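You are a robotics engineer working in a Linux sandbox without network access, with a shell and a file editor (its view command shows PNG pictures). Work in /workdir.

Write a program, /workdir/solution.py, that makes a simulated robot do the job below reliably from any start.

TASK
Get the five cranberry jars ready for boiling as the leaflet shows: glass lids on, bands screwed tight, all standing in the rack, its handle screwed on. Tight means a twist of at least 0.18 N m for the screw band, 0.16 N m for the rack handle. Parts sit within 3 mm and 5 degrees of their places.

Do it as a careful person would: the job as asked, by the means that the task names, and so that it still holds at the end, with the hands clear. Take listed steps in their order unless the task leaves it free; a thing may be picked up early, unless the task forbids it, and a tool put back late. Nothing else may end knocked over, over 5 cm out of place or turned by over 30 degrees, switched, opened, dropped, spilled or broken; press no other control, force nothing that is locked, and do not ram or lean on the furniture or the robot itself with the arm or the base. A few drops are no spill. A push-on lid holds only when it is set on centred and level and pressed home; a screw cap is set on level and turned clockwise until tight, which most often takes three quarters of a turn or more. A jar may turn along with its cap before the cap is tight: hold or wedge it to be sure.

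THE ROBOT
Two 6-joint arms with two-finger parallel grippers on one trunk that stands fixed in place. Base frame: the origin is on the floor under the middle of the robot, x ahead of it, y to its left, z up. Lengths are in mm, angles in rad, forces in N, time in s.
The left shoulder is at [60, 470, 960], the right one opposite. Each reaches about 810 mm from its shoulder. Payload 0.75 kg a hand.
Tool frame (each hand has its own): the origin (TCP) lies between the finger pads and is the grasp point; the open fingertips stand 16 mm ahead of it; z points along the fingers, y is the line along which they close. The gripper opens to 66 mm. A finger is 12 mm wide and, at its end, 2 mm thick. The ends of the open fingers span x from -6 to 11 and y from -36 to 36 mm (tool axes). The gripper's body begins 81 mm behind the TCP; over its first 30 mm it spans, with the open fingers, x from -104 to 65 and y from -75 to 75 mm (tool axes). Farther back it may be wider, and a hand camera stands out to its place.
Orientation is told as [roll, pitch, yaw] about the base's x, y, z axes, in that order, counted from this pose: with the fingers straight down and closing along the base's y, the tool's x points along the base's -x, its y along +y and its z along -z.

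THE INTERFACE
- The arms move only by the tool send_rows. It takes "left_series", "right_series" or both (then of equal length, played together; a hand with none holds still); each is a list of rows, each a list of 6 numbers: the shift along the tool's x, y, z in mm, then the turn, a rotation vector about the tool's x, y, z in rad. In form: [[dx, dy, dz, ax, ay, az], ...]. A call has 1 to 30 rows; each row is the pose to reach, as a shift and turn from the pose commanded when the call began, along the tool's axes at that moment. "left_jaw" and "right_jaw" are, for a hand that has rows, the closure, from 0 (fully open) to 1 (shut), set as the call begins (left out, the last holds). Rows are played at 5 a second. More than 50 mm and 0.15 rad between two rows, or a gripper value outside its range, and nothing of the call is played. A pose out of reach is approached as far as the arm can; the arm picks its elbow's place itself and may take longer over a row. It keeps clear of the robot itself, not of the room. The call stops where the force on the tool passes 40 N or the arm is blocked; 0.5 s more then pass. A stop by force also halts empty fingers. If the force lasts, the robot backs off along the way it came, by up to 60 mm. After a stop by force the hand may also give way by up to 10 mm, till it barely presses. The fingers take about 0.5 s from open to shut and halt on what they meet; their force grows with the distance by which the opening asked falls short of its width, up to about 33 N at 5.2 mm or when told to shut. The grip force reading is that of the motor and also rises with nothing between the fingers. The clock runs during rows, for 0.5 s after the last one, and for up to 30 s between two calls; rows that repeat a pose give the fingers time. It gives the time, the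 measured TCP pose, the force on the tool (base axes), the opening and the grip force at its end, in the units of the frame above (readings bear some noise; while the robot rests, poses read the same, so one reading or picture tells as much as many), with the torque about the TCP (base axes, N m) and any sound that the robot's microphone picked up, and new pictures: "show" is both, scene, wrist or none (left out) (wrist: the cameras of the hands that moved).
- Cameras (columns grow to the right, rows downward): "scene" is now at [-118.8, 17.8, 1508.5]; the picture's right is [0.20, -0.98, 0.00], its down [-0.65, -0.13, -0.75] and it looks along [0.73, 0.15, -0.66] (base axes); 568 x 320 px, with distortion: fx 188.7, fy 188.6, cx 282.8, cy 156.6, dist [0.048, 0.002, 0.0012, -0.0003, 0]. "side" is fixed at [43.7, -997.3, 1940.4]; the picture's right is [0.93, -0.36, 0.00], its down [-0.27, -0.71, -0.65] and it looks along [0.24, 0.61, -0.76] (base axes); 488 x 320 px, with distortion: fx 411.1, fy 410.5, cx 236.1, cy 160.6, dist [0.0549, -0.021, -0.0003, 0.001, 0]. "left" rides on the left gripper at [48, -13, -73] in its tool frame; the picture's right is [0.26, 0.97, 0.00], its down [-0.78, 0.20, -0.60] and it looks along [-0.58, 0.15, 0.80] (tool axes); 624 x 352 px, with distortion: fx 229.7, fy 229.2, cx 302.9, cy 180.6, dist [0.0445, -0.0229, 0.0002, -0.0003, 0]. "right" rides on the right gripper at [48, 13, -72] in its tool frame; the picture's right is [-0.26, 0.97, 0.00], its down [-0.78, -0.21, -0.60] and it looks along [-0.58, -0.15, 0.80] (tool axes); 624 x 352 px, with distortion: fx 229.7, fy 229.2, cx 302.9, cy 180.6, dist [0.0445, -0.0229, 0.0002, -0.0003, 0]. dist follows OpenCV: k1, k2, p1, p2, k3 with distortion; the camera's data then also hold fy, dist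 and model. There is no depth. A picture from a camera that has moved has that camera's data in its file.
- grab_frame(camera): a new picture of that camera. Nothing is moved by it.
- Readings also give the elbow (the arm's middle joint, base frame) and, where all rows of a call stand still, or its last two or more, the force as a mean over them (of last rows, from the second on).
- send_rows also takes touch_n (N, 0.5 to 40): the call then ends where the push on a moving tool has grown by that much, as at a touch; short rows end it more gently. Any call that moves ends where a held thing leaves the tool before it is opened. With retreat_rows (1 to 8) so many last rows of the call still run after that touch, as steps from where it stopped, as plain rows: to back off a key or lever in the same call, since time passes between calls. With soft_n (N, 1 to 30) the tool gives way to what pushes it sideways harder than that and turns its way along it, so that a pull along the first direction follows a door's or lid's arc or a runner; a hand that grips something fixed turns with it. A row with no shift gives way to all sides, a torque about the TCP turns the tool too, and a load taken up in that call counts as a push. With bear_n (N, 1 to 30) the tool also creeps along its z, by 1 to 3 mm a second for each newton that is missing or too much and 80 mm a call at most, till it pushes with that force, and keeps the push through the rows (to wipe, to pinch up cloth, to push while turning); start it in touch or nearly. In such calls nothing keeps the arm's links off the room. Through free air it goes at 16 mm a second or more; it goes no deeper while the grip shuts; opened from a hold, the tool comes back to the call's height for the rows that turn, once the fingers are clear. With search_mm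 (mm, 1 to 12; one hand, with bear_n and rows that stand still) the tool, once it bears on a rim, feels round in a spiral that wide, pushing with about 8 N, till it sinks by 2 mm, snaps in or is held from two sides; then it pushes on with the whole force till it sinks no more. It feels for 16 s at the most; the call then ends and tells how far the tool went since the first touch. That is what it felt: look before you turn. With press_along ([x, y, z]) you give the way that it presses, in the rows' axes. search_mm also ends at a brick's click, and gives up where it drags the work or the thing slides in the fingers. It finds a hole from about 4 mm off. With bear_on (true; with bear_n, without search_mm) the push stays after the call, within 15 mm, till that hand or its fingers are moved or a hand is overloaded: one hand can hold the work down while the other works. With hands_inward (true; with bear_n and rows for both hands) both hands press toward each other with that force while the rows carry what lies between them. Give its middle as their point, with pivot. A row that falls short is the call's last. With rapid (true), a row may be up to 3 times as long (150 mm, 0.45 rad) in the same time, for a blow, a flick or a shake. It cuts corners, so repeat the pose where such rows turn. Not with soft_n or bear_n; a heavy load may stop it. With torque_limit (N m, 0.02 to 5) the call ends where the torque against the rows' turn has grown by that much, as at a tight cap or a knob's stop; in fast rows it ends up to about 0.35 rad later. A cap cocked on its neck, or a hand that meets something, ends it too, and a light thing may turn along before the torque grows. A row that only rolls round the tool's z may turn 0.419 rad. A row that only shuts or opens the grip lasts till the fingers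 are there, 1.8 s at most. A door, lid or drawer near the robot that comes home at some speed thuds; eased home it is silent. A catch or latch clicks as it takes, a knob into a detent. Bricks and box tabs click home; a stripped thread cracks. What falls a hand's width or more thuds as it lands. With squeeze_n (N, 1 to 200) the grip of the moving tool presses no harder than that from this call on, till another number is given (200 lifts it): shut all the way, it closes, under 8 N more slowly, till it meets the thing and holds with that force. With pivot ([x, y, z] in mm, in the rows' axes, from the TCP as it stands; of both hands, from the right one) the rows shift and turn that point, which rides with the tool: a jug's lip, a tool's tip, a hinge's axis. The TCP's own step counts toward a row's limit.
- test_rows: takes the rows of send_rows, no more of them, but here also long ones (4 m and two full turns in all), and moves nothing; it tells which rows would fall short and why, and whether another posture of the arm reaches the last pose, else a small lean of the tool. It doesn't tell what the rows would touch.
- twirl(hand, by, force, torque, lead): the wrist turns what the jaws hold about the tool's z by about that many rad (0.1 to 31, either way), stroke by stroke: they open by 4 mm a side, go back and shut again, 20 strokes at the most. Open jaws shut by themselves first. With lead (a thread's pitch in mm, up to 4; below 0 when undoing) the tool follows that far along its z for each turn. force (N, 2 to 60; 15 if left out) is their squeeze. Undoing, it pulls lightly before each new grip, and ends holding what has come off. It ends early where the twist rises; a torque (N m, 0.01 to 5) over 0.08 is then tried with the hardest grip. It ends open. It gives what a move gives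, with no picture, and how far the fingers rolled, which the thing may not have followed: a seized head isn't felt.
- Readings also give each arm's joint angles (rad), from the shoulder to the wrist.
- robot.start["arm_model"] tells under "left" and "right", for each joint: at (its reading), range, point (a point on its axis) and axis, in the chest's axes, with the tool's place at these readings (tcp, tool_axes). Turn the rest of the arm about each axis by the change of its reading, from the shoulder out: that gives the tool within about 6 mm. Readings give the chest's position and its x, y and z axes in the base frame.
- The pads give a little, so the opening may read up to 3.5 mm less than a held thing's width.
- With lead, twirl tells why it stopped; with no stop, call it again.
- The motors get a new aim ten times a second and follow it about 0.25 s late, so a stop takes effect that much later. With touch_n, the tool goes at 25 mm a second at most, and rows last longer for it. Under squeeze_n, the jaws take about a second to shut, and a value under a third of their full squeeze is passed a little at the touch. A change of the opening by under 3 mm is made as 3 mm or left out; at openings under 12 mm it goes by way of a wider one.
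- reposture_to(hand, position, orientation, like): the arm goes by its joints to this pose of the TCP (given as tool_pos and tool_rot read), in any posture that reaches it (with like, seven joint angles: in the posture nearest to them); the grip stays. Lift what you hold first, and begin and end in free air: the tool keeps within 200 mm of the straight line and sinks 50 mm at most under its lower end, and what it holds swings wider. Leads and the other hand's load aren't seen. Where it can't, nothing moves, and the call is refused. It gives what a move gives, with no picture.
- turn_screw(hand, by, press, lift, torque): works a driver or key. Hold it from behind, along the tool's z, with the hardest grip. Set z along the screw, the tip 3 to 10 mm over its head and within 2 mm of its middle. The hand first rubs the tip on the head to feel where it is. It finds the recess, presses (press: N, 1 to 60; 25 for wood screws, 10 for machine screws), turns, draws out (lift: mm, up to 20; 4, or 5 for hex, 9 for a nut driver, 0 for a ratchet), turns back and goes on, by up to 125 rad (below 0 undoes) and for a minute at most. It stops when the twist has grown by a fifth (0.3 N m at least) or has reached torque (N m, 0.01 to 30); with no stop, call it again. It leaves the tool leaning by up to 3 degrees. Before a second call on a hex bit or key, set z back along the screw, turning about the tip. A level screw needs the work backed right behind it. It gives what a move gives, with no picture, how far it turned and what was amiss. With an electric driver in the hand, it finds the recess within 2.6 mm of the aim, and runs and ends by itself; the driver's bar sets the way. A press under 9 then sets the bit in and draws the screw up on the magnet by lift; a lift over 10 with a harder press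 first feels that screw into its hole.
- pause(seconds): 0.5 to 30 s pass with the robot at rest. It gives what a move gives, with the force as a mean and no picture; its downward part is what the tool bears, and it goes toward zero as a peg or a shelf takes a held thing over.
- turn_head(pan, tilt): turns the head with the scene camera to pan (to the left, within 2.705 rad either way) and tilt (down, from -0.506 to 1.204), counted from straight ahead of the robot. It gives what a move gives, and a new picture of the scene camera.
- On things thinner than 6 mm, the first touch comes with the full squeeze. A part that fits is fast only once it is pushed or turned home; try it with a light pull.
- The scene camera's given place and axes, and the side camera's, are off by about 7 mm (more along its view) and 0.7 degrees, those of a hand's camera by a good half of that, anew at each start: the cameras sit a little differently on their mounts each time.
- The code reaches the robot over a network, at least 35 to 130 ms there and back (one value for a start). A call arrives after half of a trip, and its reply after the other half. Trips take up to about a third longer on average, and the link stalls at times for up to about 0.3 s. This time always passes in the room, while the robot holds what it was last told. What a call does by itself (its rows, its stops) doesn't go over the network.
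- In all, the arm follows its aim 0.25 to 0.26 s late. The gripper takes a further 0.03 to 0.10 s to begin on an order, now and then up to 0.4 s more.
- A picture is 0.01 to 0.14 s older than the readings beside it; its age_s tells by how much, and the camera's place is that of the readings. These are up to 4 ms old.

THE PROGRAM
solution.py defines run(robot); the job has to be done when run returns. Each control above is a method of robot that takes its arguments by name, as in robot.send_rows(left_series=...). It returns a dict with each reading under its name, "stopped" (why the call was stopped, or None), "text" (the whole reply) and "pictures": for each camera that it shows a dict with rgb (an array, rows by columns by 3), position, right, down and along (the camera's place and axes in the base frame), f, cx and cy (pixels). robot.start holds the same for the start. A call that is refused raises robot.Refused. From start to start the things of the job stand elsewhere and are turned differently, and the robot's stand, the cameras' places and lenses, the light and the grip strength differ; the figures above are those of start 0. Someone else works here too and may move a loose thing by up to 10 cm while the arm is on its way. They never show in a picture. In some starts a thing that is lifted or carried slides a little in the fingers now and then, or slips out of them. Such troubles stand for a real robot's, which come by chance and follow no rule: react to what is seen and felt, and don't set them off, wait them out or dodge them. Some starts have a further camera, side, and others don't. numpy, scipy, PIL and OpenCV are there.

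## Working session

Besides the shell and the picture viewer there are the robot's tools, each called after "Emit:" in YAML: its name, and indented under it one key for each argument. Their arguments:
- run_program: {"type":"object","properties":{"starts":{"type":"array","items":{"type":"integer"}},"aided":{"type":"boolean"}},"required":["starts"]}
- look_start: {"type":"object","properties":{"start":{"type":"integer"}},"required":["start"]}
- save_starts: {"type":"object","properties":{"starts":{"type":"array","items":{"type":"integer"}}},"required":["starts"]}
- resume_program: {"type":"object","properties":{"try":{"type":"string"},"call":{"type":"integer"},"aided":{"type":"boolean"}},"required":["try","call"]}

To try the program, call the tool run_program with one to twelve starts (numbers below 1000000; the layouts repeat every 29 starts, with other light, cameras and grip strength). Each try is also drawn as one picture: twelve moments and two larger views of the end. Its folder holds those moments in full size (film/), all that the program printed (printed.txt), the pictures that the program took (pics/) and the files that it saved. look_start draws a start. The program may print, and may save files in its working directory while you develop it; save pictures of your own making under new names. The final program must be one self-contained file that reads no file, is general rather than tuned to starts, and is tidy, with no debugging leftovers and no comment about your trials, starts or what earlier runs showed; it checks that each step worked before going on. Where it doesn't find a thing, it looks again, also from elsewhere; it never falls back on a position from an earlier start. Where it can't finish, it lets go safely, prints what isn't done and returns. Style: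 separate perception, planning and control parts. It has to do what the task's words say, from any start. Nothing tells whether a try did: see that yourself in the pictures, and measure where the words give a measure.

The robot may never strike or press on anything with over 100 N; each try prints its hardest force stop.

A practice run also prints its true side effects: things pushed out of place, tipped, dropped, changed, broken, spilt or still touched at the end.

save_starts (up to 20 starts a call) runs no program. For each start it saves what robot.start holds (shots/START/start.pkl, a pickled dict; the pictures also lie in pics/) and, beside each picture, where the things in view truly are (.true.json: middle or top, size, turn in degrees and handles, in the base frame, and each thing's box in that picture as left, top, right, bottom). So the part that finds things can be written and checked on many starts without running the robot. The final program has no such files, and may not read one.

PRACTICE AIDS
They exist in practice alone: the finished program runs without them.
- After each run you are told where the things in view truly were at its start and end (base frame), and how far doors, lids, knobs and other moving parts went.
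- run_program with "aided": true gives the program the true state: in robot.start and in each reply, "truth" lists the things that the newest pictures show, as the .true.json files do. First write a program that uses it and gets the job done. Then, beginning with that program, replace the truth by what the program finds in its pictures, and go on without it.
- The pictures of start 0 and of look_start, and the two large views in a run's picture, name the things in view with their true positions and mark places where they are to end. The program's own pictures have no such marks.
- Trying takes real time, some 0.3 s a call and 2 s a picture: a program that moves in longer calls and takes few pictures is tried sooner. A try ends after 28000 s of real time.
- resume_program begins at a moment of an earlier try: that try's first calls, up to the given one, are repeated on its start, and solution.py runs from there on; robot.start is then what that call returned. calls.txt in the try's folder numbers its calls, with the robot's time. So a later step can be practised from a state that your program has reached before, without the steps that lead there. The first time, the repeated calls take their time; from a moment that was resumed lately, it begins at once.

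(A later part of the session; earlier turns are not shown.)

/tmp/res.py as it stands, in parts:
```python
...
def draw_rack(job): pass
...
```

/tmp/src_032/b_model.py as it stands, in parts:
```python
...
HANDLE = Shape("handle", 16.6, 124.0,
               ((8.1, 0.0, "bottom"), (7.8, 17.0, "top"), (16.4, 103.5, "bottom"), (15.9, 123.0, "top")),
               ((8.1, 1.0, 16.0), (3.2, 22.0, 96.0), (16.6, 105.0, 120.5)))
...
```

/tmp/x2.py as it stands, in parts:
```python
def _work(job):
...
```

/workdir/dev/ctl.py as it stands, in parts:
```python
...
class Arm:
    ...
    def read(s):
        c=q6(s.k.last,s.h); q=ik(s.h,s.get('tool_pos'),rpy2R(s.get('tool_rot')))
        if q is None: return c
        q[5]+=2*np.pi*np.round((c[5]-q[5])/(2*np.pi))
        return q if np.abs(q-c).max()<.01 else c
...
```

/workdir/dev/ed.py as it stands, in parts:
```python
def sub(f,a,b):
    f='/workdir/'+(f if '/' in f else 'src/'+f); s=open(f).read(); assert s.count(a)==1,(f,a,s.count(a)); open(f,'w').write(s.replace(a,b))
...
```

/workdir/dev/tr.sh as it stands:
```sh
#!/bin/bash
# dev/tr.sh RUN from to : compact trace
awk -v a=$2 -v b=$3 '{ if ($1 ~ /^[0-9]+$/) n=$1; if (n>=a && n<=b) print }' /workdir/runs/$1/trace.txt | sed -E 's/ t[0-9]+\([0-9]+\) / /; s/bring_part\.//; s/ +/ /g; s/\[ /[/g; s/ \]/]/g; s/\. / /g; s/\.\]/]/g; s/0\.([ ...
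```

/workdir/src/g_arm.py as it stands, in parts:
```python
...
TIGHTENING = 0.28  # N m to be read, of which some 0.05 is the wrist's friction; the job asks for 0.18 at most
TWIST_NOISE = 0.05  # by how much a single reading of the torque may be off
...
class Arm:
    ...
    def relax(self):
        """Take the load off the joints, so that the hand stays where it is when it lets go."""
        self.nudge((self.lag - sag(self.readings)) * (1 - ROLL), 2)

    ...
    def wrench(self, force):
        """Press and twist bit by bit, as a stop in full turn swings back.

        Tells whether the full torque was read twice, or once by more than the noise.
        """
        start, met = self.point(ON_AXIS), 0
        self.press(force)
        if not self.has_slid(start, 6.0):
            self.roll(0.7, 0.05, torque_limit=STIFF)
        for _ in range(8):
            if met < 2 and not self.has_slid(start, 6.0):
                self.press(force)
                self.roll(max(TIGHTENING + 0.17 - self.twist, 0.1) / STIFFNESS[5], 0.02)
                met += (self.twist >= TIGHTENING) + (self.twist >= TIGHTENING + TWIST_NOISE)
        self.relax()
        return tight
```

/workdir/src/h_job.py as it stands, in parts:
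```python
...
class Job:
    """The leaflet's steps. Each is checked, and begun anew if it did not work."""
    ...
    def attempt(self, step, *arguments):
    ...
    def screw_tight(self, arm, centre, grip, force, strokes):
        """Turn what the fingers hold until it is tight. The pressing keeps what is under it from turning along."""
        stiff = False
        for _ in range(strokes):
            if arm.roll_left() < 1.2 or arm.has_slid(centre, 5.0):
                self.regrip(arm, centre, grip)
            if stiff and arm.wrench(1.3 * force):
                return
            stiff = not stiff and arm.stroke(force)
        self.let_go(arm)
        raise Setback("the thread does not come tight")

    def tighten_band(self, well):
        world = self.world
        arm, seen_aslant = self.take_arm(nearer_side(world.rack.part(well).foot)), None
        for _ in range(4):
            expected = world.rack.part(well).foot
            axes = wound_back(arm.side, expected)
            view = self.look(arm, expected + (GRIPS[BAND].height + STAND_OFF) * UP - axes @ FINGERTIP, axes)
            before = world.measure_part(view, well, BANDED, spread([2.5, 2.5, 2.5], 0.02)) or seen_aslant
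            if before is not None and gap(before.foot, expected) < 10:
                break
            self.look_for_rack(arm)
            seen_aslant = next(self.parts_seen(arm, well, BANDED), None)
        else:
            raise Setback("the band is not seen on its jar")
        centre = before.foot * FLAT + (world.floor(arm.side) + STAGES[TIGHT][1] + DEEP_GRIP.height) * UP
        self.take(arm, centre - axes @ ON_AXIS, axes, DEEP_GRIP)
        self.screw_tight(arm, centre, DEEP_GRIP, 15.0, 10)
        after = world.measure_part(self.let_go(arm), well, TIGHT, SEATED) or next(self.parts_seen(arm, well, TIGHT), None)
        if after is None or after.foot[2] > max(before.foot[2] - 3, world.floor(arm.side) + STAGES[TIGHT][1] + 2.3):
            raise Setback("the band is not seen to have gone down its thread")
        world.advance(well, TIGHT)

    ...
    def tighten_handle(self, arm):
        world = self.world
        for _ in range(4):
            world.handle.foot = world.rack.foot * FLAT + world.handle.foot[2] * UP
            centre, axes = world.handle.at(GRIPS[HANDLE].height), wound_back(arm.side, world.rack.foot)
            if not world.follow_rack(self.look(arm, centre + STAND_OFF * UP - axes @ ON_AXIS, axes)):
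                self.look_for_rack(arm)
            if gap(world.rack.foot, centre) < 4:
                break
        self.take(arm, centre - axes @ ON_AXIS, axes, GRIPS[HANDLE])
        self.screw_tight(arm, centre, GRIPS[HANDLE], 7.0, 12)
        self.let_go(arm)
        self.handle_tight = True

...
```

```bash
cd /workdir && python3 - <<'EOF'
exec(open('dev/ed.py').read())
sub('g_arm.py', '''                met += (self.twist >= TIGHTENING) + (self.twist >= TIGHTENING + TWIST_NOISE)
        self.relax()
        return tight''', '''                met += sum(self.twist >= TIGHTENING + margin for margin in (0.0, TWIST_NOISE))
        self.relax()
        return met >= 2''')
sub('h_job.py', 'arm.wrench(1.3 * force)', 'arm.wrench(1.2 * force)')
sub('h_job.py', 'DEEP_GRIP, 15.0, 10)', 'DEEP_GRIP, 13.0, 10)')
sub('h_job.py', 'GRIPS[HANDLE], 7.0, 12)', 'GRIPS[HANDLE], 7.5, 12)')
EOF
G=0 timeout 250 python3 dev/fake.py 3 2>&1 | tail -5; cat dev/resume.py; cat dev/build.sh; grep -n STEP runs/034_start129/trace.txt | head -3; head -30 runs/034_start129/calls.txt | cut -c1-100
```

```text
3 bbbbbjjjjjlllllr Done: five closed jars stand in the rack, and its handle is on.
   sim 835 s, calls 422, pics 82, cpu 6.2 bend (np.float64(0.42), 181) min clr (11, 0.5) max lean 0.5
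"""dev/resume.py RUN idx : builds a practice solution.py that goes on from that STEP of the run (resume_program call=idx)"""
import sys,pickle,os
S=pickle.load(open(f'/workdir/runs/{sys.argv[1]}/states.pkl','rb'))[int(sys.argv[2])]
open('/tmp/res.py','w').write('_S = '+repr(S)+'''
def _thing(p): return None if p is None else Thing({s.name: s for s in (JAR, LID, BAND, RACK, HANDLE)}[p[0]], np.array(p[1]), np.array(p[2]), p[3], tuple(p[4]))
def _ci(c, side, start):
    a = _S['arms'][side]; c.side, c.offsets, c.mount = side, np.array(a['o']), Camera(tuple(np.array(x) for x in a['lens']), np.array(a['p']), np.array(a['R']))
Calibration.__init__ = _ci
def survey(job):
    w = job.world; w.loose, w.rack, w.handle = [_thing(t) for t in _S['loose']], _thing(_S['rack']), _thing(_S['handle'])
    for h, m in job.arms.items(): m.lag = np.array(_S['arms'][h]['lag'])
def draw_rack(job): pass
Job.survey, Job.draw_rack = survey, draw_rack
''')
os.system('/workdir/dev/build.sh d /tmp/res.py')
#!/bin/sh
# dev/build.sh        -> final solution.py ;  dev/build.sh d [extra.py] -> with practice logging
cd /workdir
if [ "$1" = d ]; then cat src/*.py dev/debug.py $2 > solution.py; else cat src/*.py > solution.py; fi
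python3 -c "import ast;ast.parse(open('solution.py').read())" && wc -l solution.py
1:STEP 0 survey
33:STEP 12 draw_rack
1 2.0 s send_rows
2 6.6 s send_rows
3 10.2 s send_rows
4 12.3 s send_rows
5 15.1 s send_rows
6 16.9 s send_rows
7 20.2 s send_rows
8 24.0 s send_rows
9 27.2 s send_rows
10 29.2 s send_rows
11 32.0 s send_rows
12 34.7 s send_rows
13 44.4 s send_rows
14 46.4 s send_rows
15 48.2 s send_rows
16 49.8 s send_rows
17 55.8 s send_rows
18 57.0 s send_rows
19 58.8 s send_rows
20 60.2 s send_rows
21 61.6 s send_rows
22 63.4 s send_rows
23 65.3 s send_rows
24 67.1 s send_rows
25 69.1 s send_rows
26 71.3 s send_rows
27 73.2 s send_rows
28 75.1 s send_rows
29 76.8 s send_rows
30 79.0 s send_rows
```

```bash
cd /workdir && python3 dev/resume.py 034_start129 12 && python3 - <<'EOF'
s=open('/tmp/res.py').read()
s=s.replace("def draw_rack(job): pass\nJob.survey, Job.draw_rack = survey, draw_rack\n","Job.survey = survey\ndef _work(job):\n    job.attempt(job.survey); job.attempt(job.draw_rack)\nJob.work = _work\n")
open('/tmp/res2.py','w').write(s)
EOF
sh dev/build.sh d /tmp/res2.py
```

```text
1946 solution.py
1948 solution.py
```

Emit:
resume_program:
  try: "034_start129"
  call: 21

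```text
start 129: the program ran to its end; ended at 93 s after 18 calls; force stops 0; side effects: none; picture: runs/035_start129/film.png
truly, at the start (base frame, mm): preserving rack middle [555.0, 74.0, 756.0], turned -88.0 degrees; cranberry jar middle [623.0, 375.0, 785.0], turned -90.0 degrees; glass sealing lid middle [639.0, -92.0, 757.0], turned 107.0 degrees; cranberry jar middle [623.0, 289.0, 785.0], turned -90.0 degrees; glass sealing lid middle [623.0, -175.0, 757.0], turned -90.0 degrees; cranberry jar middle [535.0, 461.0, 785.0], turned -90.0 degrees; glass sealing lid middle [645.0, -249.0, 757.0], turned 42.0 degrees; cranberry jar middle [469.0, 367.0, 785.0], turned 31.0 degrees; glass sealing lid middle [535.0, -89.0, 757.0], turned -90.0 degrees; cranberry jar middle [535.0, 289.0, 785.0], turned -90.0 degrees; glass sealing lid middle [517.0, -195.0, 757.0], turned -90.0 degrees; screw band middle [322.0, 389.0, 755.0], turned 135.0 degrees; screw band middle [447.0, 289.0, 761.0], turned -90.0 degrees; screw band middle [447.0, -89.0, 761.0], turned -90.0 degrees; screw band middle [447.0, -175.0, 761.0], turned -90.0 degrees; screw band middle [468.0, -261.0, 761.0], turned 91.0 degrees
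truly, at the end (base frame, mm): preserving rack middle [309.0, 3.0, 756.0], turned -86.0 degrees; cranberry jar middle [623.0, 375.0, 785.0], turned -90.0 degrees; glass sealing lid middle [639.0, -92.0, 757.0], turned 107.0 degrees; cranberry jar middle [623.0, 289.0, 785.0], turned -90.0 degrees; glass sealing lid middle [623.0, -175.0, 757.0], turned -90.0 degrees; cranberry jar middle [535.0, 461.0, 785.0], turned -90.0 degrees; glass sealing lid middle [645.0, -249.0, 757.0], turned 42.0 degrees; cranberry jar middle [469.0, 367.0, 785.0], turned 31.0 degrees; glass sealing lid middle [535.0, -89.0, 757.0], turned -90.0 degrees; cranberry jar middle [535.0, 289.0, 785.0], turned -90.0 degrees; glass sealing lid middle [517.0, -195.0, 757.0], turned -90.0 degrees; screw band middle [322.0, 389.0, 755.0], turned 135.0 degrees; screw band middle [447.0, 289.0, 761.0], turned -90.0 degrees; screw band middle [447.0, -89.0, 761.0], turned -90.0 degrees; screw band middle [447.0, -175.0, 761.0], turned -90.0 degrees; screw band middle [468.0, -261.0, 761.0], turned 91.0 degrees
Not done: 5 jars to stand in the rack, 5 lids to put on, 5 bands to put on, 5 bands to screw tight, 1 handle to screw on
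```

```bash
cd /workdir && sh dev/tr.sh 035_start129 0 60 | cut -c1-170 | tail -32
cp -r src /tmp/src_036; sh dev/build.sh d
```

```text
STEP 0 survey
STEP 0 draw_rack
1 l _work.draw_rack.look [547.2 79.2 832.7] z(.208 -.167) F [1 -0 2] Tz .02 w 66.0 PIC 
 rack False rack [552.7 74.2 745.8] ax(.002 -.006) m.00 yaw2.1 
2 l _work.draw_rack.look_for_rack.look [541.2 82.8 965.3] z(.266 -.219) F [5 -5 -0] Tz -.06 w 66.0 PIC 
 rack False rack [552.7 74.2 745.8] ax(.002 -.006) m.00 yaw2.1 
3 l _work.draw_rack.look_for_rack.look [437.6 165.8 958.5] z(.008 -.002) F [7 -5 1] Tz .02 w 66.0 PIC 
 rack True rack [479.7 97.4 746.6] ax(.006 .003) m.46 yaw0.4 
4 l _work.draw_rack.look [480.8 94.1 822.6] z(-.001 -.001) F [-8 7 -1] Tz .06 w 66.0 PIC 
 rack True rack [480.9 97.4 745.3] ax(.004 .004) m.45 yaw1.1 
5 l _work.draw_rack.take.move [478.2 95.2 753.6] z(-.001 -.005) F [0 -1 2] Tz .07 w 46.0 
6 l _work.draw_rack.take.lower [481.5 97.5 750.9] z(.016 .005) F [-0 1 6] Tz -.06 w 46.0 
 lower off [0.6 0.1 2.4]
7 l _work.draw_rack.take.lower [481.5 97.4 750.8] z(.014 .002) F [4 -2 7] Tz -.07 w 45.6 
 lower off [0.7 0.1 2.3]
8 l _work.draw_rack.take.grip [481.9 97.5 750.6] z(.018 .002) F [3 -2 8] Tz -.06 w 21.2 
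9 l _work.draw_rack.move [314.7 100.3 750.9] z(.021 -.014) F [8 -4 -1] Tz -.18 w 21.2 
10 l _work.draw_rack.move [313.6 16.6 750.6] z(.006 .008) F [-2 12 7] Tz -.11 w 21.2 
11 l _work.draw_rack.move [308 5.5 750.8] z(.009 .006) F [-0 13 7] Tz -.04 w 21.2 
12 l _work.draw_rack.relax [308.1 5.6 750.9] z(.014 .002) F [3 -4 -1] Tz -.12 w 21.2 
13 l _work.draw_rack.let_go.grip [308.2 6.7 751.2] z(.012 .006) F [1 -1 -2] Tz -.06 w 46.0 
14 l _work.draw_rack.let_go [308.2 6.8 799.1] z(.018 -.005) F [1 -2 -3] Tz .01 w 46.0 PIC 
15 l _work.draw_rack.look_for_rack.look [298.3 21.7 961.3] z(-.003 .003) F [-1 1 -2] Tz .07 w 66.0 PIC 
 rack True rack [306 3.8 747.1] ax(-.001 -.003) m.52 yaw3.4 
16 l leave.grip [298.1 21.7 962] z(-.003 .003) F [-1 2 -3] Tz .03 w 66.0 
17 l leave.park [285.6 439.4 999.9] z(-.013 .009) F [3 -1 2] Tz .05 w 66.0 
18 r leave.grip [285.8 -442.2 997.9] z(-.023 -.015) F [1 -0 -1] Tz .01 w 66.0 
!! Not done: 5 jars to stand in the rack, 5 lids to put on, 5 bands to put on, 5 bands to screw tight, 1 handle to screw on
1936 solution.py
```

Emit:
run_program:
  starts: [89,116,111,140,150,158,200,201,202,203,204,205]

```text
start 89: the program ran to its end; ended at 846 s after 443 calls; force stops 0; side effects: none; picture: runs/036_start89/film.png
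truly, at the start (base frame, mm): preserving rack middle [495.0, 70.0, 756.0], turned -89.0 degrees; cranberry jar middle [623.0, 325.0, 785.0], turned -90.0 degrees; glass sealing lid middle [623.0, -139.0, 757.0], turned -90.0 degrees; cranberry jar middle [623.0, 239.0, 785.0], turned -90.0 degrees; glass sealing lid middle [551.0, -325.0, 757.0], turned -93.0 degrees; cranberry jar middle [535.0, 411.0, 785.0], turned -90.0 degrees; glass sealing lid middle [646.0, -297.0, 757.0], turned -47.0 degrees; cranberry jar middle [535.0, 325.0, 785.0], turned -90.0 degrees; glass sealing lid middle [535.0, -139.0, 757.0], turned -90.0 degrees; cranberry jar middle [535.0, 239.0, 785.0], turned -90.0 degrees; glass sealing lid middle [553.0, -251.0, 757.0], turned 42.0 degrees; screw band middle [433.0, 381.0, 761.0], turned -163.0 degrees; screw band middle [447.0, 239.0, 761.0], turned -90.0 degrees; screw band middle [447.0, -139.0, 761.0], turned -90.0 degrees; screw band middle [447.0, -225.0, 761.0], turned -90.0 degrees; screw band middle [447.0, -311.0, 761.0], turned -90.0 degrees
truly, at the end (base frame, mm): preserving rack middle [302.0, 7.0, 756.0], turned -88.0 degrees; cranberry jar middle [371.0, 11.0, 783.0], turned 147.0 degrees; glass sealing lid middle [327.0, -61.0, 817.0], turned 139.0 degrees; cranberry jar middle [244.0, 47.0, 783.0], turned 48.0 degrees; glass sealing lid middle [371.0, 10.0, 817.0], turned -61.0 degrees; cranberry jar middle [320.0, 76.0, 783.0], turned -151.0 degrees; glass sealing lid middle [321.0, 76.0, 817.0], turned -33.0 degrees; cranberry jar middle [327.0, -61.0, 783.0], turned 155.0 degrees; glass sealing lid middle [246.0, -38.0, 817.0], turned -134.0 degrees; cranberry jar middle [245.0, -38.0, 783.0], turned 161.0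 degrees; glass sealing lid middle [243.0, 48.0, 817.0], turned -105.0 degrees; screw band middle [320.0, 76.0, 816.0], turned 11.0 degrees; screw band middle [244.0, 47.0, 816.0], turned -74.0 degrees; screw band middle [245.0, -38.0, 816.0], turned 126.0 degrees; screw band middle [327.0, -61.0, 816.0], turned 102.0 degrees; screw band middle [371.0, 11.0, 816.0], turned -160.0 degrees
Once more, as the band is not where it was
Done: five closed jars stand in the rack, and its handle is on.

start 116: the program ran to its end; ended at 1084 s after 571 calls; force stops 0; side effects: none; picture: runs/036_start116/film.png
truly, at the start (base frame, mm): preserving rack middle [563.0, 93.0, 756.0], turned -86.0 degrees; cranberry jar middle [623.0, 375.0, 785.0], turned -90.0 degrees; glass sealing lid middle [623.0, -89.0, 757.0], turned -90.0 degrees; cranberry jar middle [623.0, 289.0, 785.0], turned -90.0 degrees; glass sealing lid middle [623.0, -175.0, 757.0], turned -90.0 degrees; cranberry jar middle [535.0, 461.0, 785.0], turned -90.0 degrees; glass sealing lid middle [623.0, -261.0, 757.0], turned -90.0 degrees; cranberry jar middle [535.0, 375.0, 785.0], turned -90.0 degrees; glass sealing lid middle [547.0, -131.0, 757.0], turned -156.0 degrees; cranberry jar middle [535.0, 289.0, 785.0], turned -90.0 degrees; glass sealing lid middle [517.0, -243.0, 757.0], turned 75.0 degrees; screw band middle [435.0, 423.0, 761.0], turned 34.0 degrees; screw band middle [447.0, 289.0, 761.0], turned -90.0 degrees; screw band middle [447.0, -89.0, 761.0], turned -90.0 degrees; screw band middle [447.0, -175.0, 761.0], turned -90.0 degrees; screw band middle [447.0, -261.0, 761.0], turned -90.0 degrees
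truly, at the end (base frame, mm): preserving rack middle [301.0, 4.0, 756.0], turned -87.0 degrees; cranberry jar middle [372.0, 8.0, 783.0], turned -6.0 degrees; glass sealing lid middle [241.0, 43.0, 817.0], turned 106.0 degrees; cranberry jar middle [328.0, -63.0, 783.0], turned -93.0 degrees; glass sealing lid middle [372.0, 8.0, 817.0], turned 16.0 degrees; cranberry jar middle [319.0, 73.0, 783.0], turned 78.0 degrees; glass sealing lid middle [318.0, 73.0, 817.0], turned 161.0 degrees; cranberry jar middle [241.0, 43.0, 783.0], turned 100.0 degrees; glass sealing lid middle [246.0, -40.0, 817.0], turned 175.0 degrees; cranberry jar middle [246.0, -40.0, 783.0], turned 176.0 degrees; glass sealing lid middle [328.0, -63.0, 817.0], turned 166.0 degrees; screw band middle [372.0, 8.0, 816.0], turned 45.0 degrees; screw band middle [319.0, 73.0, 816.0], turned -25.0 degrees; screw band middle [246.0, -40.0, 816.0], turned 139.0 degrees; screw band middle [328.0, -63.0, 816.0], turned -110.0 degrees; screw band middle [241.0, 43.0, 816.0], turned 76.0 degrees
Done: five closed jars stand in the rack, and its handle is on.

start 111: the program ran to its end; ended at 935 s after 477 calls; force stops 0; side effects: none; picture: runs/036_start111/film.png
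truly, at the start (base frame, mm): preserving rack middle [528.0, 89.0, 756.0], turned -3.0 degrees; cranberry jar middle [613.0, 398.0, 785.0], turned -74.0 degrees; glass sealing lid middle [623.0, -89.0, 757.0], turned -90.0 degrees; cranberry jar middle [636.0, 286.0, 785.0], turned 17.0 degrees; glass sealing lid middle [623.0, -175.0, 757.0], turned -90.0 degrees; cranberry jar middle [535.0, 461.0, 785.0], turned -90.0 degrees; glass sealing lid middle [623.0, -261.0, 757.0], turned -90.0 degrees; cranberry jar middle [535.0, 375.0, 785.0], turned -90.0 degrees; glass sealing lid middle [533.0, -74.0, 757.0], turned -84.0 degrees; cranberry jar middle [535.0, 289.0, 785.0], turned -90.0 degrees; glass sealing lid middle [546.0, -216.0, 757.0], turned 153.0 degrees; screw band middle [447.0, 375.0, 761.0], turned -90.0 degrees; screw band middle [447.0, 289.0, 761.0], turned -90.0 degrees; screw band middle [447.0, -89.0, 761.0], turned -90.0 degrees; screw band middle [447.0, -175.0, 761.0], turned -90.0 degrees; screw band middle [447.0, -261.0, 761.0], turned -90.0 degrees
truly, at the end (base frame, mm): preserving rack middle [318.0, 14.0, 756.0], turned -8.0 degrees; cranberry jar middle [386.0, 26.0, 783.0], turned -157.0 degrees; glass sealing lid middle [352.0, -49.0, 817.0], turned 179.0 degrees; cranberry jar middle [253.0, 45.0, 783.0], turned 137.0 degrees; glass sealing lid middle [385.0, 27.0, 817.0], turned -154.0 degrees; cranberry jar middle [327.0, 84.0, 783.0], turned -145.0 degrees; glass sealing lid middle [327.0, 84.0, 817.0], turned -77.0 degrees; cranberry jar middle [352.0, -49.0, 783.0], turned 161.0 degrees; glass sealing lid middle [268.0, -37.0, 817.0], turned -69.0 degrees; cranberry jar middle [268.0, -37.0, 783.0], turned -143.0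 degrees; glass sealing lid middle [254.0, 46.0, 817.0], turned 2.0 degrees; screw band middle [327.0, 84.0, 816.0], turned 112.0 degrees; screw band middle [253.0, 45.0, 816.0], turned -60.0 degrees; screw band middle [268.0, -37.0, 816.0], turned 179.0 degrees; screw band middle [352.0, -49.0, 816.0], turned 140.0 degrees; screw band middle [386.0, 26.0, 816.0], turned 175.0 degrees
Once more, as the fingers did not get round the thing
Once more, as the lid is not where it was
Done: five closed jars stand in the rack, and its handle is on.

start 140: the program ran to its end; ended at 848 s after 421 calls; force stops 0; side effects: none; picture: runs/036_start140/film.png
truly, at the start (base frame, mm): preserving rack middle [528.0, 89.0, 756.0], turned -3.0 degrees; cranberry jar middle [613.0, 398.0, 785.0], turned -74.0 degrees; glass sealing lid middle [623.0, -89.0, 757.0], turned -90.0 degrees; cranberry jar middle [636.0, 286.0, 785.0], turned 17.0 degrees; glass sealing lid middle [623.0, -175.0, 757.0], turned -90.0 degrees; cranberry jar middle [535.0, 461.0, 785.0], turned -90.0 degrees; glass sealing lid middle [623.0, -261.0, 757.0], turned -90.0 degrees; cranberry jar middle [535.0, 375.0, 785.0], turned -90.0 degrees; glass sealing lid middle [533.0, -74.0, 757.0], turned -84.0 degrees; cranberry jar middle [535.0, 289.0, 785.0], turned -90.0 degrees; glass sealing lid middle [546.0, -216.0, 757.0], turned 153.0 degrees; screw band middle [447.0, 375.0, 761.0], turned -90.0 degrees; screw band middle [447.0, 289.0, 761.0], turned -90.0 degrees; screw band middle [447.0, -89.0, 761.0], turned -90.0 degrees; screw band middle [447.0, -175.0, 761.0], turned -90.0 degrees; screw band middle [447.0, -261.0, 761.0], turned -90.0 degrees
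truly, at the end (base frame, mm): preserving rack middle [306.0, 6.0, 756.0], turned -19.0 degrees; cranberry jar middle [377.0, 5.0, 783.0], turned -157.0 degrees; glass sealing lid middle [248.0, 47.0, 817.0], turned -124.0 degrees; cranberry jar middle [328.0, -63.0, 783.0], turned -40.0 degrees; glass sealing lid middle [377.0, 6.0, 817.0], turned -147.0 degrees; cranberry jar middle [327.0, 73.0, 783.0], turned -130.0 degrees; glass sealing lid middle [327.0, 74.0, 817.0], turned -53.0 degrees; cranberry jar middle [248.0, 47.0, 783.0], turned 149.0 degrees; glass sealing lid middle [248.0, -36.0, 817.0], turned -70.0 degrees; cranberry jar middle [248.0, -37.0, 783.0], turned -140.0 degrees; glass sealing lid middle [328.0, -62.0, 817.0], turned 171.0 degrees; screw band middle [377.0, 5.0, 816.0], turned 125.0 degrees; screw band middle [327.0, 73.0, 816.0], turned 142.0 degrees; screw band middle [248.0, -37.0, 816.0], turned -177.0 degrees; screw band middle [328.0, -63.0, 816.0], turned 172.0 degrees; screw band middle [248.0, 47.0, 816.0], turned -154.0 degrees
Once more, as the fingers did not get round the thing
Done: five closed jars stand in the rack, and its handle is on.

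start 150: the program ran to its end; ended at 926 s after 481 calls; force stops 0; side effects: none; picture: runs/036_start150/film.png
truly, at the start (base frame, mm): preserving rack middle [568.0, 104.0, 756.0], turned -89.0 degrees; cranberry jar middle [639.0, 362.0, 785.0], turned -2.0 degrees; glass sealing lid middle [623.0, -89.0, 757.0], turned -90.0 degrees; cranberry jar middle [623.0, 289.0, 785.0], turned -90.0 degrees; glass sealing lid middle [619.0, -257.0, 757.0], turned -153.0 degrees; cranberry jar middle [508.0, 461.0, 785.0], turned -88.0 degrees; glass sealing lid middle [541.0, -250.0, 757.0], turned 96.0 degrees; cranberry jar middle [535.0, 375.0, 785.0], turned -90.0 degrees; glass sealing lid middle [535.0, -89.0, 757.0], turned -90.0 degrees; cranberry jar middle [535.0, 289.0, 785.0], turned -90.0 degrees; glass sealing lid middle [594.0, -166.0, 757.0], turned 157.0 degrees; screw band middle [447.0, 375.0, 761.0], turned -90.0 degrees; screw band middle [447.0, 289.0, 761.0], turned -90.0 degrees; screw band middle [438.0, -85.0, 761.0], turned 58.0 degrees; screw band middle [463.0, -187.0, 761.0], turned -94.0 degrees; screw band middle [447.0, -261.0, 761.0], turned -90.0 degrees
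truly, at the end (base frame, mm): preserving rack middle [308.0, 1.0, 756.0], turned -81.0 degrees; cranberry jar middle [378.0, 12.0, 783.0], turned -71.0 degrees; glass sealing lid middle [244.0, 34.0, 817.0], turned -151.0 degrees; cranberry jar middle [244.0, 34.0, 783.0], turned -122.0 degrees; glass sealing lid middle [318.0, 70.0, 817.0], turned -152.0 degrees; cranberry jar middle [318.0, 71.0, 783.0], turned -144.0 degrees; glass sealing lid middle [377.0, 13.0, 817.0], turned 119.0 degrees; cranberry jar middle [342.0, -63.0, 783.0], turned -140.0 degrees; glass sealing lid middle [259.0, -50.0, 817.0], turned -102.0 degrees; cranberry jar middle [259.0, -51.0, 783.0], turned -161.0 degrees; glass sealing lid middle [342.0, -63.0, 817.0], turned 175.0 degrees; screw band middle [378.0, 12.0, 816.0], turned 118.0 degrees; screw band middle [318.0, 71.0, 816.0], turned 113.0 degrees; screw band middle [259.0, -51.0, 816.0], turned -47.0 degrees; screw band middle [342.0, -63.0, 816.0], turned 179.0 degrees; screw band middle [244.0, 34.0, 816.0], turned -170.0 degrees
Once more, as the lid slipped out of the fingers
Once more, as the lid slipped out of the fingers
Done: five closed jars stand in the rack, and its handle is on.

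start 158: the program ran to its end; ended at 934 s after 472 calls; force stops 0; side effects: none; picture: runs/036_start158/film.png
truly, at the start (base frame, mm): preserving rack middle [555.0, 74.0, 756.0], turned -88.0 degrees; cranberry jar middle [623.0, 375.0, 785.0], turned -90.0 degrees; glass sealing lid middle [639.0, -92.0, 757.0], turned 107.0 degrees; cranberry jar middle [623.0, 289.0, 785.0], turned -90.0 degrees; glass sealing lid middle [623.0, -175.0, 757.0], turned -90.0 degrees; cranberry jar middle [535.0, 461.0, 785.0], turned -90.0 degrees; glass sealing lid middle [645.0, -249.0, 757.0], turned 42.0 degrees; cranberry jar middle [469.0, 367.0, 785.0], turned 31.0 degrees; glass sealing lid middle [535.0, -89.0, 757.0], turned -90.0 degrees; cranberry jar middle [535.0, 289.0, 785.0], turned -90.0 degrees; glass sealing lid middle [517.0, -195.0, 757.0], turned -90.0 degrees; screw band middle [322.0, 389.0, 755.0], turned 135.0 degrees; screw band middle [447.0, 289.0, 761.0], turned -90.0 degrees; screw band middle [447.0, -89.0, 761.0], turned -90.0 degrees; screw band middle [447.0, -175.0, 761.0], turned -90.0 degrees; screw band middle [468.0, -261.0, 761.0], turned 91.0 degrees
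truly, at the end (base frame, mm): preserving rack middle [306.0, -3.0, 756.0], turned -85.0 degrees; cranberry jar middle [245.0, 35.0, 783.0], turned 68.0 degrees; glass sealing lid middle [245.0, 35.0, 817.0], turned -55.0 degrees; cranberry jar middle [333.0, -70.0, 783.0], turned -139.0 degrees; glass sealing lid middle [376.0, 3.0, 817.0], turned 75.0 degrees; cranberry jar middle [377.0, 4.0, 783.0], turned 43.0 degrees; glass sealing lid middle [322.0, 68.0, 817.0], turned -75.0 degrees; cranberry jar middle [322.0, 67.0, 783.0], turned 169.0 degrees; glass sealing lid middle [252.0, -50.0, 817.0], turned -72.0 degrees; cranberry jar middle [252.0, -51.0, 783.0], turned -148.0 degrees; glass sealing lid middle [332.0, -71.0, 817.0], turned -84.0 degrees; screw band middle [377.0, 4.0, 816.0], turned -155.0 degrees; screw band middle [322.0, 67.0, 816.0], turned -35.0 degrees; screw band middle [252.0, -51.0, 816.0], turned -174.0 degrees; screw band middle [333.0, -70.0, 816.0], turned 171.0 degrees; screw band middle [245.0, 35.0, 816.0], turned -106.0 degrees
Once more, as the fingers did not get round the thing
Done: five closed jars stand in the rack, and its handle is on.

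start 200: the program ran to its end; ended at 922 s after 459 calls; force stops 0; side effects: none; picture: runs/036_start200/film.png
truly, at the start (base frame, mm): preserving rack middle [535.0, 45.0, 756.0], turned 82.0 degrees; cranberry jar middle [623.0, 325.0, 785.0], turned -90.0 degrees; glass sealing lid middle [613.0, -124.0, 757.0], turned 145.0 degrees; cranberry jar middle [623.0, 239.0, 785.0], turned -90.0 degrees; glass sealing lid middle [602.0, -204.0, 757.0], turned -7.0 degrees; cranberry jar middle [480.0, 413.0, 785.0], turned -168.0 degrees; glass sealing lid middle [621.0, -278.0, 757.0], turned 48.0 degrees; cranberry jar middle [544.0, 333.0, 785.0], turned 12.0 degrees; glass sealing lid middle [535.0, -139.0, 757.0], turned -90.0 degrees; cranberry jar middle [535.0, 239.0, 785.0], turned -90.0 degrees; glass sealing lid middle [534.0, -298.0, 757.0], turned -102.0 degrees; screw band middle [447.0, 325.0, 761.0], turned -90.0 degrees; screw band middle [447.0, 239.0, 761.0], turned -90.0 degrees; screw band middle [447.0, -139.0, 761.0], turned -90.0 degrees; screw band middle [447.0, -225.0, 761.0], turned -90.0 degrees; screw band middle [447.0, -311.0, 761.0], turned -90.0 degrees
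truly, at the end (base frame, mm): preserving rack middle [308.0, 1.0, 756.0], turned 67.0 degrees; cranberry jar middle [312.0, 72.0, 783.0], turned -150.0 degrees; glass sealing lid middle [344.0, -59.0, 817.0], turned -50.0 degrees; cranberry jar middle [241.0, 29.0, 783.0], turned -153.0 degrees; glass sealing lid middle [240.0, 28.0, 817.0], turned 1.0 degrees; cranberry jar middle [376.0, 18.0, 783.0], turned 126.0 degrees; glass sealing lid middle [312.0, 73.0, 817.0], turned 44.0 degrees; cranberry jar middle [344.0, -60.0, 783.0], turned -171.0 degrees; glass sealing lid middle [262.0, -53.0, 817.0], turned -74.0 degrees; cranberry jar middle [262.0, -52.0, 783.0], turned -146.0 degrees; glass sealing lid middle [376.0, 18.0, 817.0], turned -71.0 degrees; screw band middle [376.0, 18.0, 816.0], turned 131.0 degrees; screw band middle [312.0, 72.0, 816.0], turned 95.0 degrees; screw band middle [262.0, -52.0, 816.0], turned -176.0 degrees; screw band middle [344.0, -60.0, 816.0], turned 46.0 degrees; screw band middle [241.0, 29.0, 816.0], turned -175.0 degrees
Once more, as the handle slipped out of the fingers
Done: five closed jars stand in the rack, and its handle is on.

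start 201: the program ran to its end; ended at 564 s after 246 calls; force stops 0; side effects: none; picture: runs/036_start201/film.png
truly, at the start (base frame, mm): preserving rack middle [573.0, 114.0, 756.0], turned -90.0 degrees; cranberry jar middle [574.0, 370.0, 785.0], turned -143.0 degrees; glass sealing lid middle [646.0, -90.0, 757.0], turned 171.0 degrees; cranberry jar middle [623.0, 289.0, 785.0], turned -90.0 degrees; glass sealing lid middle [557.0, -263.0, 757.0], turned 173.0 degrees; cranberry jar middle [471.0, 451.0, 785.0], turned 178.0 degrees; glass sealing lid middle [623.0, -261.0, 757.0], turned -90.0 degrees; cranberry jar middle [548.0, 455.0, 785.0], turned -113.0 degrees; glass sealing lid middle [535.0, -89.0, 757.0], turned -90.0 degrees; cranberry jar middle [535.0, 289.0, 785.0], turned -90.0 degrees; glass sealing lid middle [577.0, -172.0, 757.0], turned -163.0 degrees; screw band middle [447.0, 375.0, 761.0], turned -90.0 degrees; screw band middle [447.0, 289.0, 761.0], turned -90.0 degrees; screw band middle [447.0, -89.0, 761.0], turned -90.0 degrees; screw band middle [447.0, -175.0, 761.0], turned -90.0 degrees; screw band middle [447.0, -261.0, 761.0], turned -90.0 degrees
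truly, at the end (base frame, mm): preserving rack middle [302.0, 6.0, 756.0], turned -93.0 degrees; cranberry jar middle [248.0, 49.0, 783.0], turned -174.0 degrees; glass sealing lid middle [248.0, 49.0, 817.0], turned 137.0 degrees; cranberry jar middle [321.0, -63.0, 783.0], turned -137.0 degrees; glass sealing lid middle [374.0, 1.0, 817.0], turned -152.0 degrees; cranberry jar middle [327.0, 73.0, 783.0], turned 142.0 degrees; glass sealing lid middle [327.0, 73.0, 817.0], turned -46.0 degrees; cranberry jar middle [373.0, 1.0, 783.0], turned -173.0 degrees; glass sealing lid middle [242.0, -33.0, 817.0], turned -63.0 degrees; cranberry jar middle [242.0, -33.0, 783.0], turned -139.0 degrees; glass sealing lid middle [321.0, -63.0, 817.0], turned -137.0 degrees; screw band middle [327.0, 73.0, 821.0], turned -130.0 degrees; screw band middle [248.0, 49.0, 821.0], turned -131.0 degrees; screw band middle [448.0, -89.0, 779.0], turned -134.0 degrees; screw band middle [242.0, -33.0, 821.0], turned -61.0 degrees; screw band middle [321.0, -63.0, 821.0], turned -49.0 degrees
Once more, as the fingers did not get round the thing
Once more, as the fingers did not get round the thing
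Once more, as the band is not where it was
Stopping, as no loose band was found
Not done: 1 bands to put on, 5 bands to screw tight, 1 handle to screw on

start 202: the program ran to its end; ended at 865 s after 432 calls; force stops 0; side effects: none; picture: runs/036_start202/film.png
truly, at the start (base frame, mm): preserving rack middle [505.0, 100.0, 756.0], turned -76.0 degrees; cranberry jar middle [627.0, 373.0, 785.0], turned -93.0 degrees; glass sealing lid middle [623.0, -89.0, 757.0], turned -90.0 degrees; cranberry jar middle [622.0, 288.0, 785.0], turned -93.0 degrees; glass sealing lid middle [623.0, -175.0, 757.0], turned -90.0 degrees; cranberry jar middle [545.0, 464.0, 785.0], turned -93.0 degrees; glass sealing lid middle [623.0, -261.0, 757.0], turned -90.0 degrees; cranberry jar middle [532.0, 371.0, 785.0], turned -77.0 degrees; glass sealing lid middle [521.0, -92.0, 757.0], turned 176.0 degrees; cranberry jar middle [535.0, 293.0, 785.0], turned -93.0 degrees; glass sealing lid middle [535.0, -175.0, 757.0], turned -90.0 degrees; screw band middle [438.0, 406.0, 761.0], turned 3.0 degrees; screw band middle [447.0, 298.0, 761.0], turned -93.0 degrees; screw band middle [438.0, -126.0, 761.0], turned -120.0 degrees; screw band middle [542.0, -257.0, 761.0], turned 121.0 degrees; screw band middle [447.0, -261.0, 761.0], turned -90.0 degrees
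truly, at the end (base frame, mm): preserving rack middle [300.0, 7.0, 756.0], turned -89.0 degrees; cranberry jar middle [372.0, 9.0, 783.0], turned 68.0 degrees; glass sealing lid middle [241.0, 49.0, 817.0], turned -1.0 degrees; cranberry jar middle [323.0, -61.0, 783.0], turned 177.0 degrees; glass sealing lid middle [372.0, 8.0, 817.0], turned 84.0 degrees; cranberry jar middle [322.0, 76.0, 783.0], turned -142.0 degrees; glass sealing lid middle [321.0, 75.0, 817.0], turned -57.0 degrees; cranberry jar middle [242.0, 48.0, 783.0], turned -140.0 degrees; glass sealing lid middle [244.0, -37.0, 817.0], turned -162.0 degrees; cranberry jar middle [244.0, -36.0, 783.0], turned -130.0 degrees; glass sealing lid middle [324.0, -61.0, 817.0], turned -98.0 degrees; screw band middle [322.0, 76.0, 816.0], turned -151.0 degrees; screw band middle [242.0, 48.0, 816.0], turned 117.0 degrees; screw band middle [244.0, -36.0, 816.0], turned 162.0 degrees; screw band middle [372.0, 9.0, 816.0], turned -90.0 degrees; screw band middle [323.0, -61.0, 816.0], turned 168.0 degrees
Once more, as the fingers did not get round the thing
Done: five closed jars stand in the rack, and its handle is on.

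start 203: the program ran to its end; ended at 948 s after 463 calls; force stops 0; side effects: none; picture: runs/036_start203/film.png
truly, at the start (base frame, mm): preserving rack middle [563.0, 93.0, 756.0], turned -86.0 degrees; cranberry jar middle [623.0, 375.0, 785.0], turned -90.0 degrees; glass sealing lid middle [623.0, -89.0, 757.0], turned -90.0 degrees; cranberry jar middle [623.0, 289.0, 785.0], turned -90.0 degrees; glass sealing lid middle [623.0, -175.0, 757.0], turned -90.0 degrees; cranberry jar middle [535.0, 461.0, 785.0], turned -90.0 degrees; glass sealing lid middle [623.0, -261.0, 757.0], turned -90.0 degrees; cranberry jar middle [535.0, 375.0, 785.0], turned -90.0 degrees; glass sealing lid middle [547.0, -131.0, 757.0], turned -156.0 degrees; cranberry jar middle [535.0, 289.0, 785.0], turned -90.0 degrees; glass sealing lid middle [517.0, -243.0, 757.0], turned 75.0 degrees; screw band middle [435.0, 423.0, 761.0], turned 34.0 degrees; screw band middle [447.0, 289.0, 761.0], turned -90.0 degrees; screw band middle [447.0, -89.0, 761.0], turned -90.0 degrees; screw band middle [447.0, -175.0, 761.0], turned -90.0 degrees; screw band middle [447.0, -261.0, 761.0], turned -90.0 degrees
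truly, at the end (base frame, mm): preserving rack middle [303.0, 1.0, 756.0], turned -85.0 degrees; cranberry jar middle [374.0, 8.0, 783.0], turned 48.0 degrees; glass sealing lid middle [242.0, 37.0, 817.0], turned -154.0 degrees; cranberry jar middle [331.0, -64.0, 783.0], turned 33.0 degrees; glass sealing lid middle [375.0, 9.0, 817.0], turned 71.0 degrees; cranberry jar middle [318.0, 71.0, 783.0], turned -128.0 degrees; glass sealing lid middle [318.0, 71.0, 817.0], turned -59.0 degrees; cranberry jar middle [241.0, 37.0, 783.0], turned -162.0 degrees; glass sealing lid middle [250.0, -46.0, 817.0], turned -176.0 degrees; cranberry jar middle [250.0, -47.0, 783.0], turned -177.0 degrees; glass sealing lid middle [331.0, -64.0, 817.0], turned -70.0 degrees; screw band middle [374.0, 8.0, 816.0], turned 90.0 degrees; screw band middle [318.0, 71.0, 816.0], turned 117.0 degrees; screw band middle [250.0, -47.0, 816.0], turned 143.0 degrees; screw band middle [331.0, -64.0, 816.0], turned 15.0 degrees; screw band middle [241.0, 37.0, 816.0], turned 174.0 degrees
Once more, as the band is not where it was
Done: five closed jars stand in the rack, and its handle is on.

start 204: the program ran to its end; ended at 901 s after 434 calls; force stops 0; side effects: none; picture: runs/036_start204/film.png
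truly, at the start (base frame, mm): preserving rack middle [572.0, 94.0, 756.0], turned -94.0 degrees; cranberry jar middle [623.0, 375.0, 785.0], turned -90.0 degrees; glass sealing lid middle [623.0, -89.0, 757.0], turned -90.0 degrees; cranberry jar middle [623.0, 289.0, 785.0], turned -90.0 degrees; glass sealing lid middle [646.0, -251.0, 757.0], turned 96.0 degrees; cranberry jar middle [535.0, 461.0, 785.0], turned -90.0 degrees; glass sealing lid middle [552.0, -249.0, 757.0], turned -126.0 degrees; cranberry jar middle [535.0, 375.0, 785.0], turned -90.0 degrees; glass sealing lid middle [535.0, -89.0, 757.0], turned -90.0 degrees; cranberry jar middle [535.0, 289.0, 785.0], turned -90.0 degrees; glass sealing lid middle [637.0, -173.0, 757.0], turned -180.0 degrees; screw band middle [447.0, 375.0, 761.0], turned -90.0 degrees; screw band middle [455.0, 282.0, 761.0], turned -138.0 degrees; screw band middle [447.0, -89.0, 761.0], turned -90.0 degrees; screw band middle [447.0, -175.0, 761.0], turned -90.0 degrees; screw band middle [447.0, -261.0, 761.0], turned -90.0 degrees
truly, at the end (base frame, mm): preserving rack middle [310.0, 8.0, 756.0], turned -87.0 degrees; cranberry jar middle [382.0, 12.0, 783.0], turned -172.0 degrees; glass sealing lid middle [336.0, -58.0, 817.0], turned -175.0 degrees; cranberry jar middle [336.0, -58.0, 783.0], turned -152.0 degrees; glass sealing lid middle [328.0, 76.0, 817.0], turned 141.0 degrees; cranberry jar middle [328.0, 76.0, 783.0], turned -131.0 degrees; glass sealing lid middle [249.0, 45.0, 817.0], turned -89.0 degrees; cranberry jar middle [249.0, 46.0, 783.0], turned -136.0 degrees; glass sealing lid middle [256.0, -38.0, 817.0], turned -69.0 degrees; cranberry jar middle [256.0, -37.0, 783.0], turned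 -138.0 degrees; glass sealing lid middle [381.0, 12.0, 817.0], turned 127.0 degrees; screw band middle [382.0, 12.0, 816.0], turned 118.0 degrees; screw band middle [328.0, 76.0, 816.0], turned 80.0 degrees; screw band middle [256.0, -37.0, 816.0], turned -173.0 degrees; screw band middle [336.0, -58.0, 816.0], turned 155.0 degrees; screw band middle [249.0, 46.0, 816.0], turned -154.0 degrees
Done: five closed jars stand in the rack, and its handle is on.

start 205: the program ran to its end; ended at 419 s after 175 calls; force stops 0; side effects: none; picture: runs/036_start205/film.png
truly, at the start (base frame, mm): preserving rack middle [495.0, 70.0, 756.0], turned -89.0 degrees; cranberry jar middle [623.0, 325.0, 785.0], turned -90.0 degrees; glass sealing lid middle [623.0, -139.0, 757.0], turned -90.0 degrees; cranberry jar middle [623.0, 239.0, 785.0], turned -90.0 degrees; glass sealing lid middle [551.0, -325.0, 757.0], turned -93.0 degrees; cranberry jar middle [535.0, 411.0, 785.0], turned -90.0 degrees; glass sealing lid middle [646.0, -297.0, 757.0], turned -47.0 degrees; cranberry jar middle [535.0, 325.0, 785.0], turned -90.0 degrees; glass sealing lid middle [535.0, -139.0, 757.0], turned -90.0 degrees; cranberry jar middle [535.0, 239.0, 785.0], turned -90.0 degrees; glass sealing lid middle [553.0, -251.0, 757.0], turned 42.0 degrees; screw band middle [433.0, 381.0, 761.0], turned -163.0 degrees; screw band middle [447.0, 239.0, 761.0], turned -90.0 degrees; screw band middle [447.0, -139.0, 761.0], turned -90.0 degrees; screw band middle [447.0, -225.0, 761.0], turned -90.0 degrees; screw band middle [447.0, -311.0, 761.0], turned -90.0 degrees
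truly, at the end (base frame, mm): preserving rack middle [304.0, 7.0, 756.0], turned -87.0 degrees; cranberry jar middle [376.0, 10.0, 783.0], turned 138.0 degrees; glass sealing lid middle [360.0, -215.0, 751.0], turned -121.0 degrees; cranberry jar middle [244.0, 45.0, 783.0], turned -111.0 degrees; glass sealing lid middle [244.0, 46.0, 817.0], turned -39.0 degrees; cranberry jar middle [324.0, 75.0, 783.0], turned -99.0 degrees; glass sealing lid middle [375.0, 10.0, 817.0], turned 10.0 degrees; cranberry jar middle [330.0, -60.0, 783.0], turned -113.0 degrees; glass sealing lid middle [250.0, -37.0, 817.0], turned -59.0 degrees; cranberry jar middle [249.0, -37.0, 783.0], turned -128.0 degrees; glass sealing lid middle [329.0, -61.0, 817.0], turned 71.0 degrees; screw band middle [433.0, 381.0, 761.0], turned -163.0 degrees; screw band middle [447.0, 239.0, 761.0], turned -90.0 degrees; screw band middle [447.0, -139.0, 761.0], turned -90.0 degrees; screw band middle [447.0, -225.0, 761.0], turned -90.0 degrees; screw band middle [447.0, -311.0, 761.0], turned -90.0 degrees
Once more, as the lid slipped out of the fingers
Once more, as the lid slipped out of the fingers
Stopping, as no loose lid was found
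Not done: 1 lids to put on, 5 bands to put on, 5 bands to screw tight, 1 handle to screw on
```

```bash
cd /workdir
grep -n "STEP\|!!" runs/036_start205/trace.txt | tail -12; grep -n "STEP\|!!" runs/036_start201/trace.txt | tail -12
```

```text
92:STEP 46 bring_part 1
110:STEP 56 bring_part 1
130:STEP 68 bring_part 1
148:STEP 78 bring_part 2
167:STEP 89 bring_part 2
187:!! Once more, as the lid slipped out of the fingers
197:!! Once more, as the lid slipped out of the fingers
215:STEP 121 bring_part 2
231:STEP 130 bring_part 2
247:STEP 139 bring_part 2
281:!! Stopping, as no loose lid was found
285:!! Not done: 1 lids to put on, 5 bands to put on, 5 bands to screw tight, 1 handle to screw on
201:STEP 111 bring_part 2
244:STEP 138 bring_part 2
260:STEP 147 bring_part 2
280:STEP 158 bring_part 3
289:!! Once more, as the fingers did not get round the thing
293:!! Once more, as the band is not where it was
316:STEP 178 bring_part 3
339:STEP 190 bring_part 3
358:STEP 201 bring_part 3
376:STEP 211 bring_part 3
409:!! Stopping, as no loose band was found
413:!! Not done: 1 bands to put on, 5 bands to screw tight, 1 handle to screw on
```

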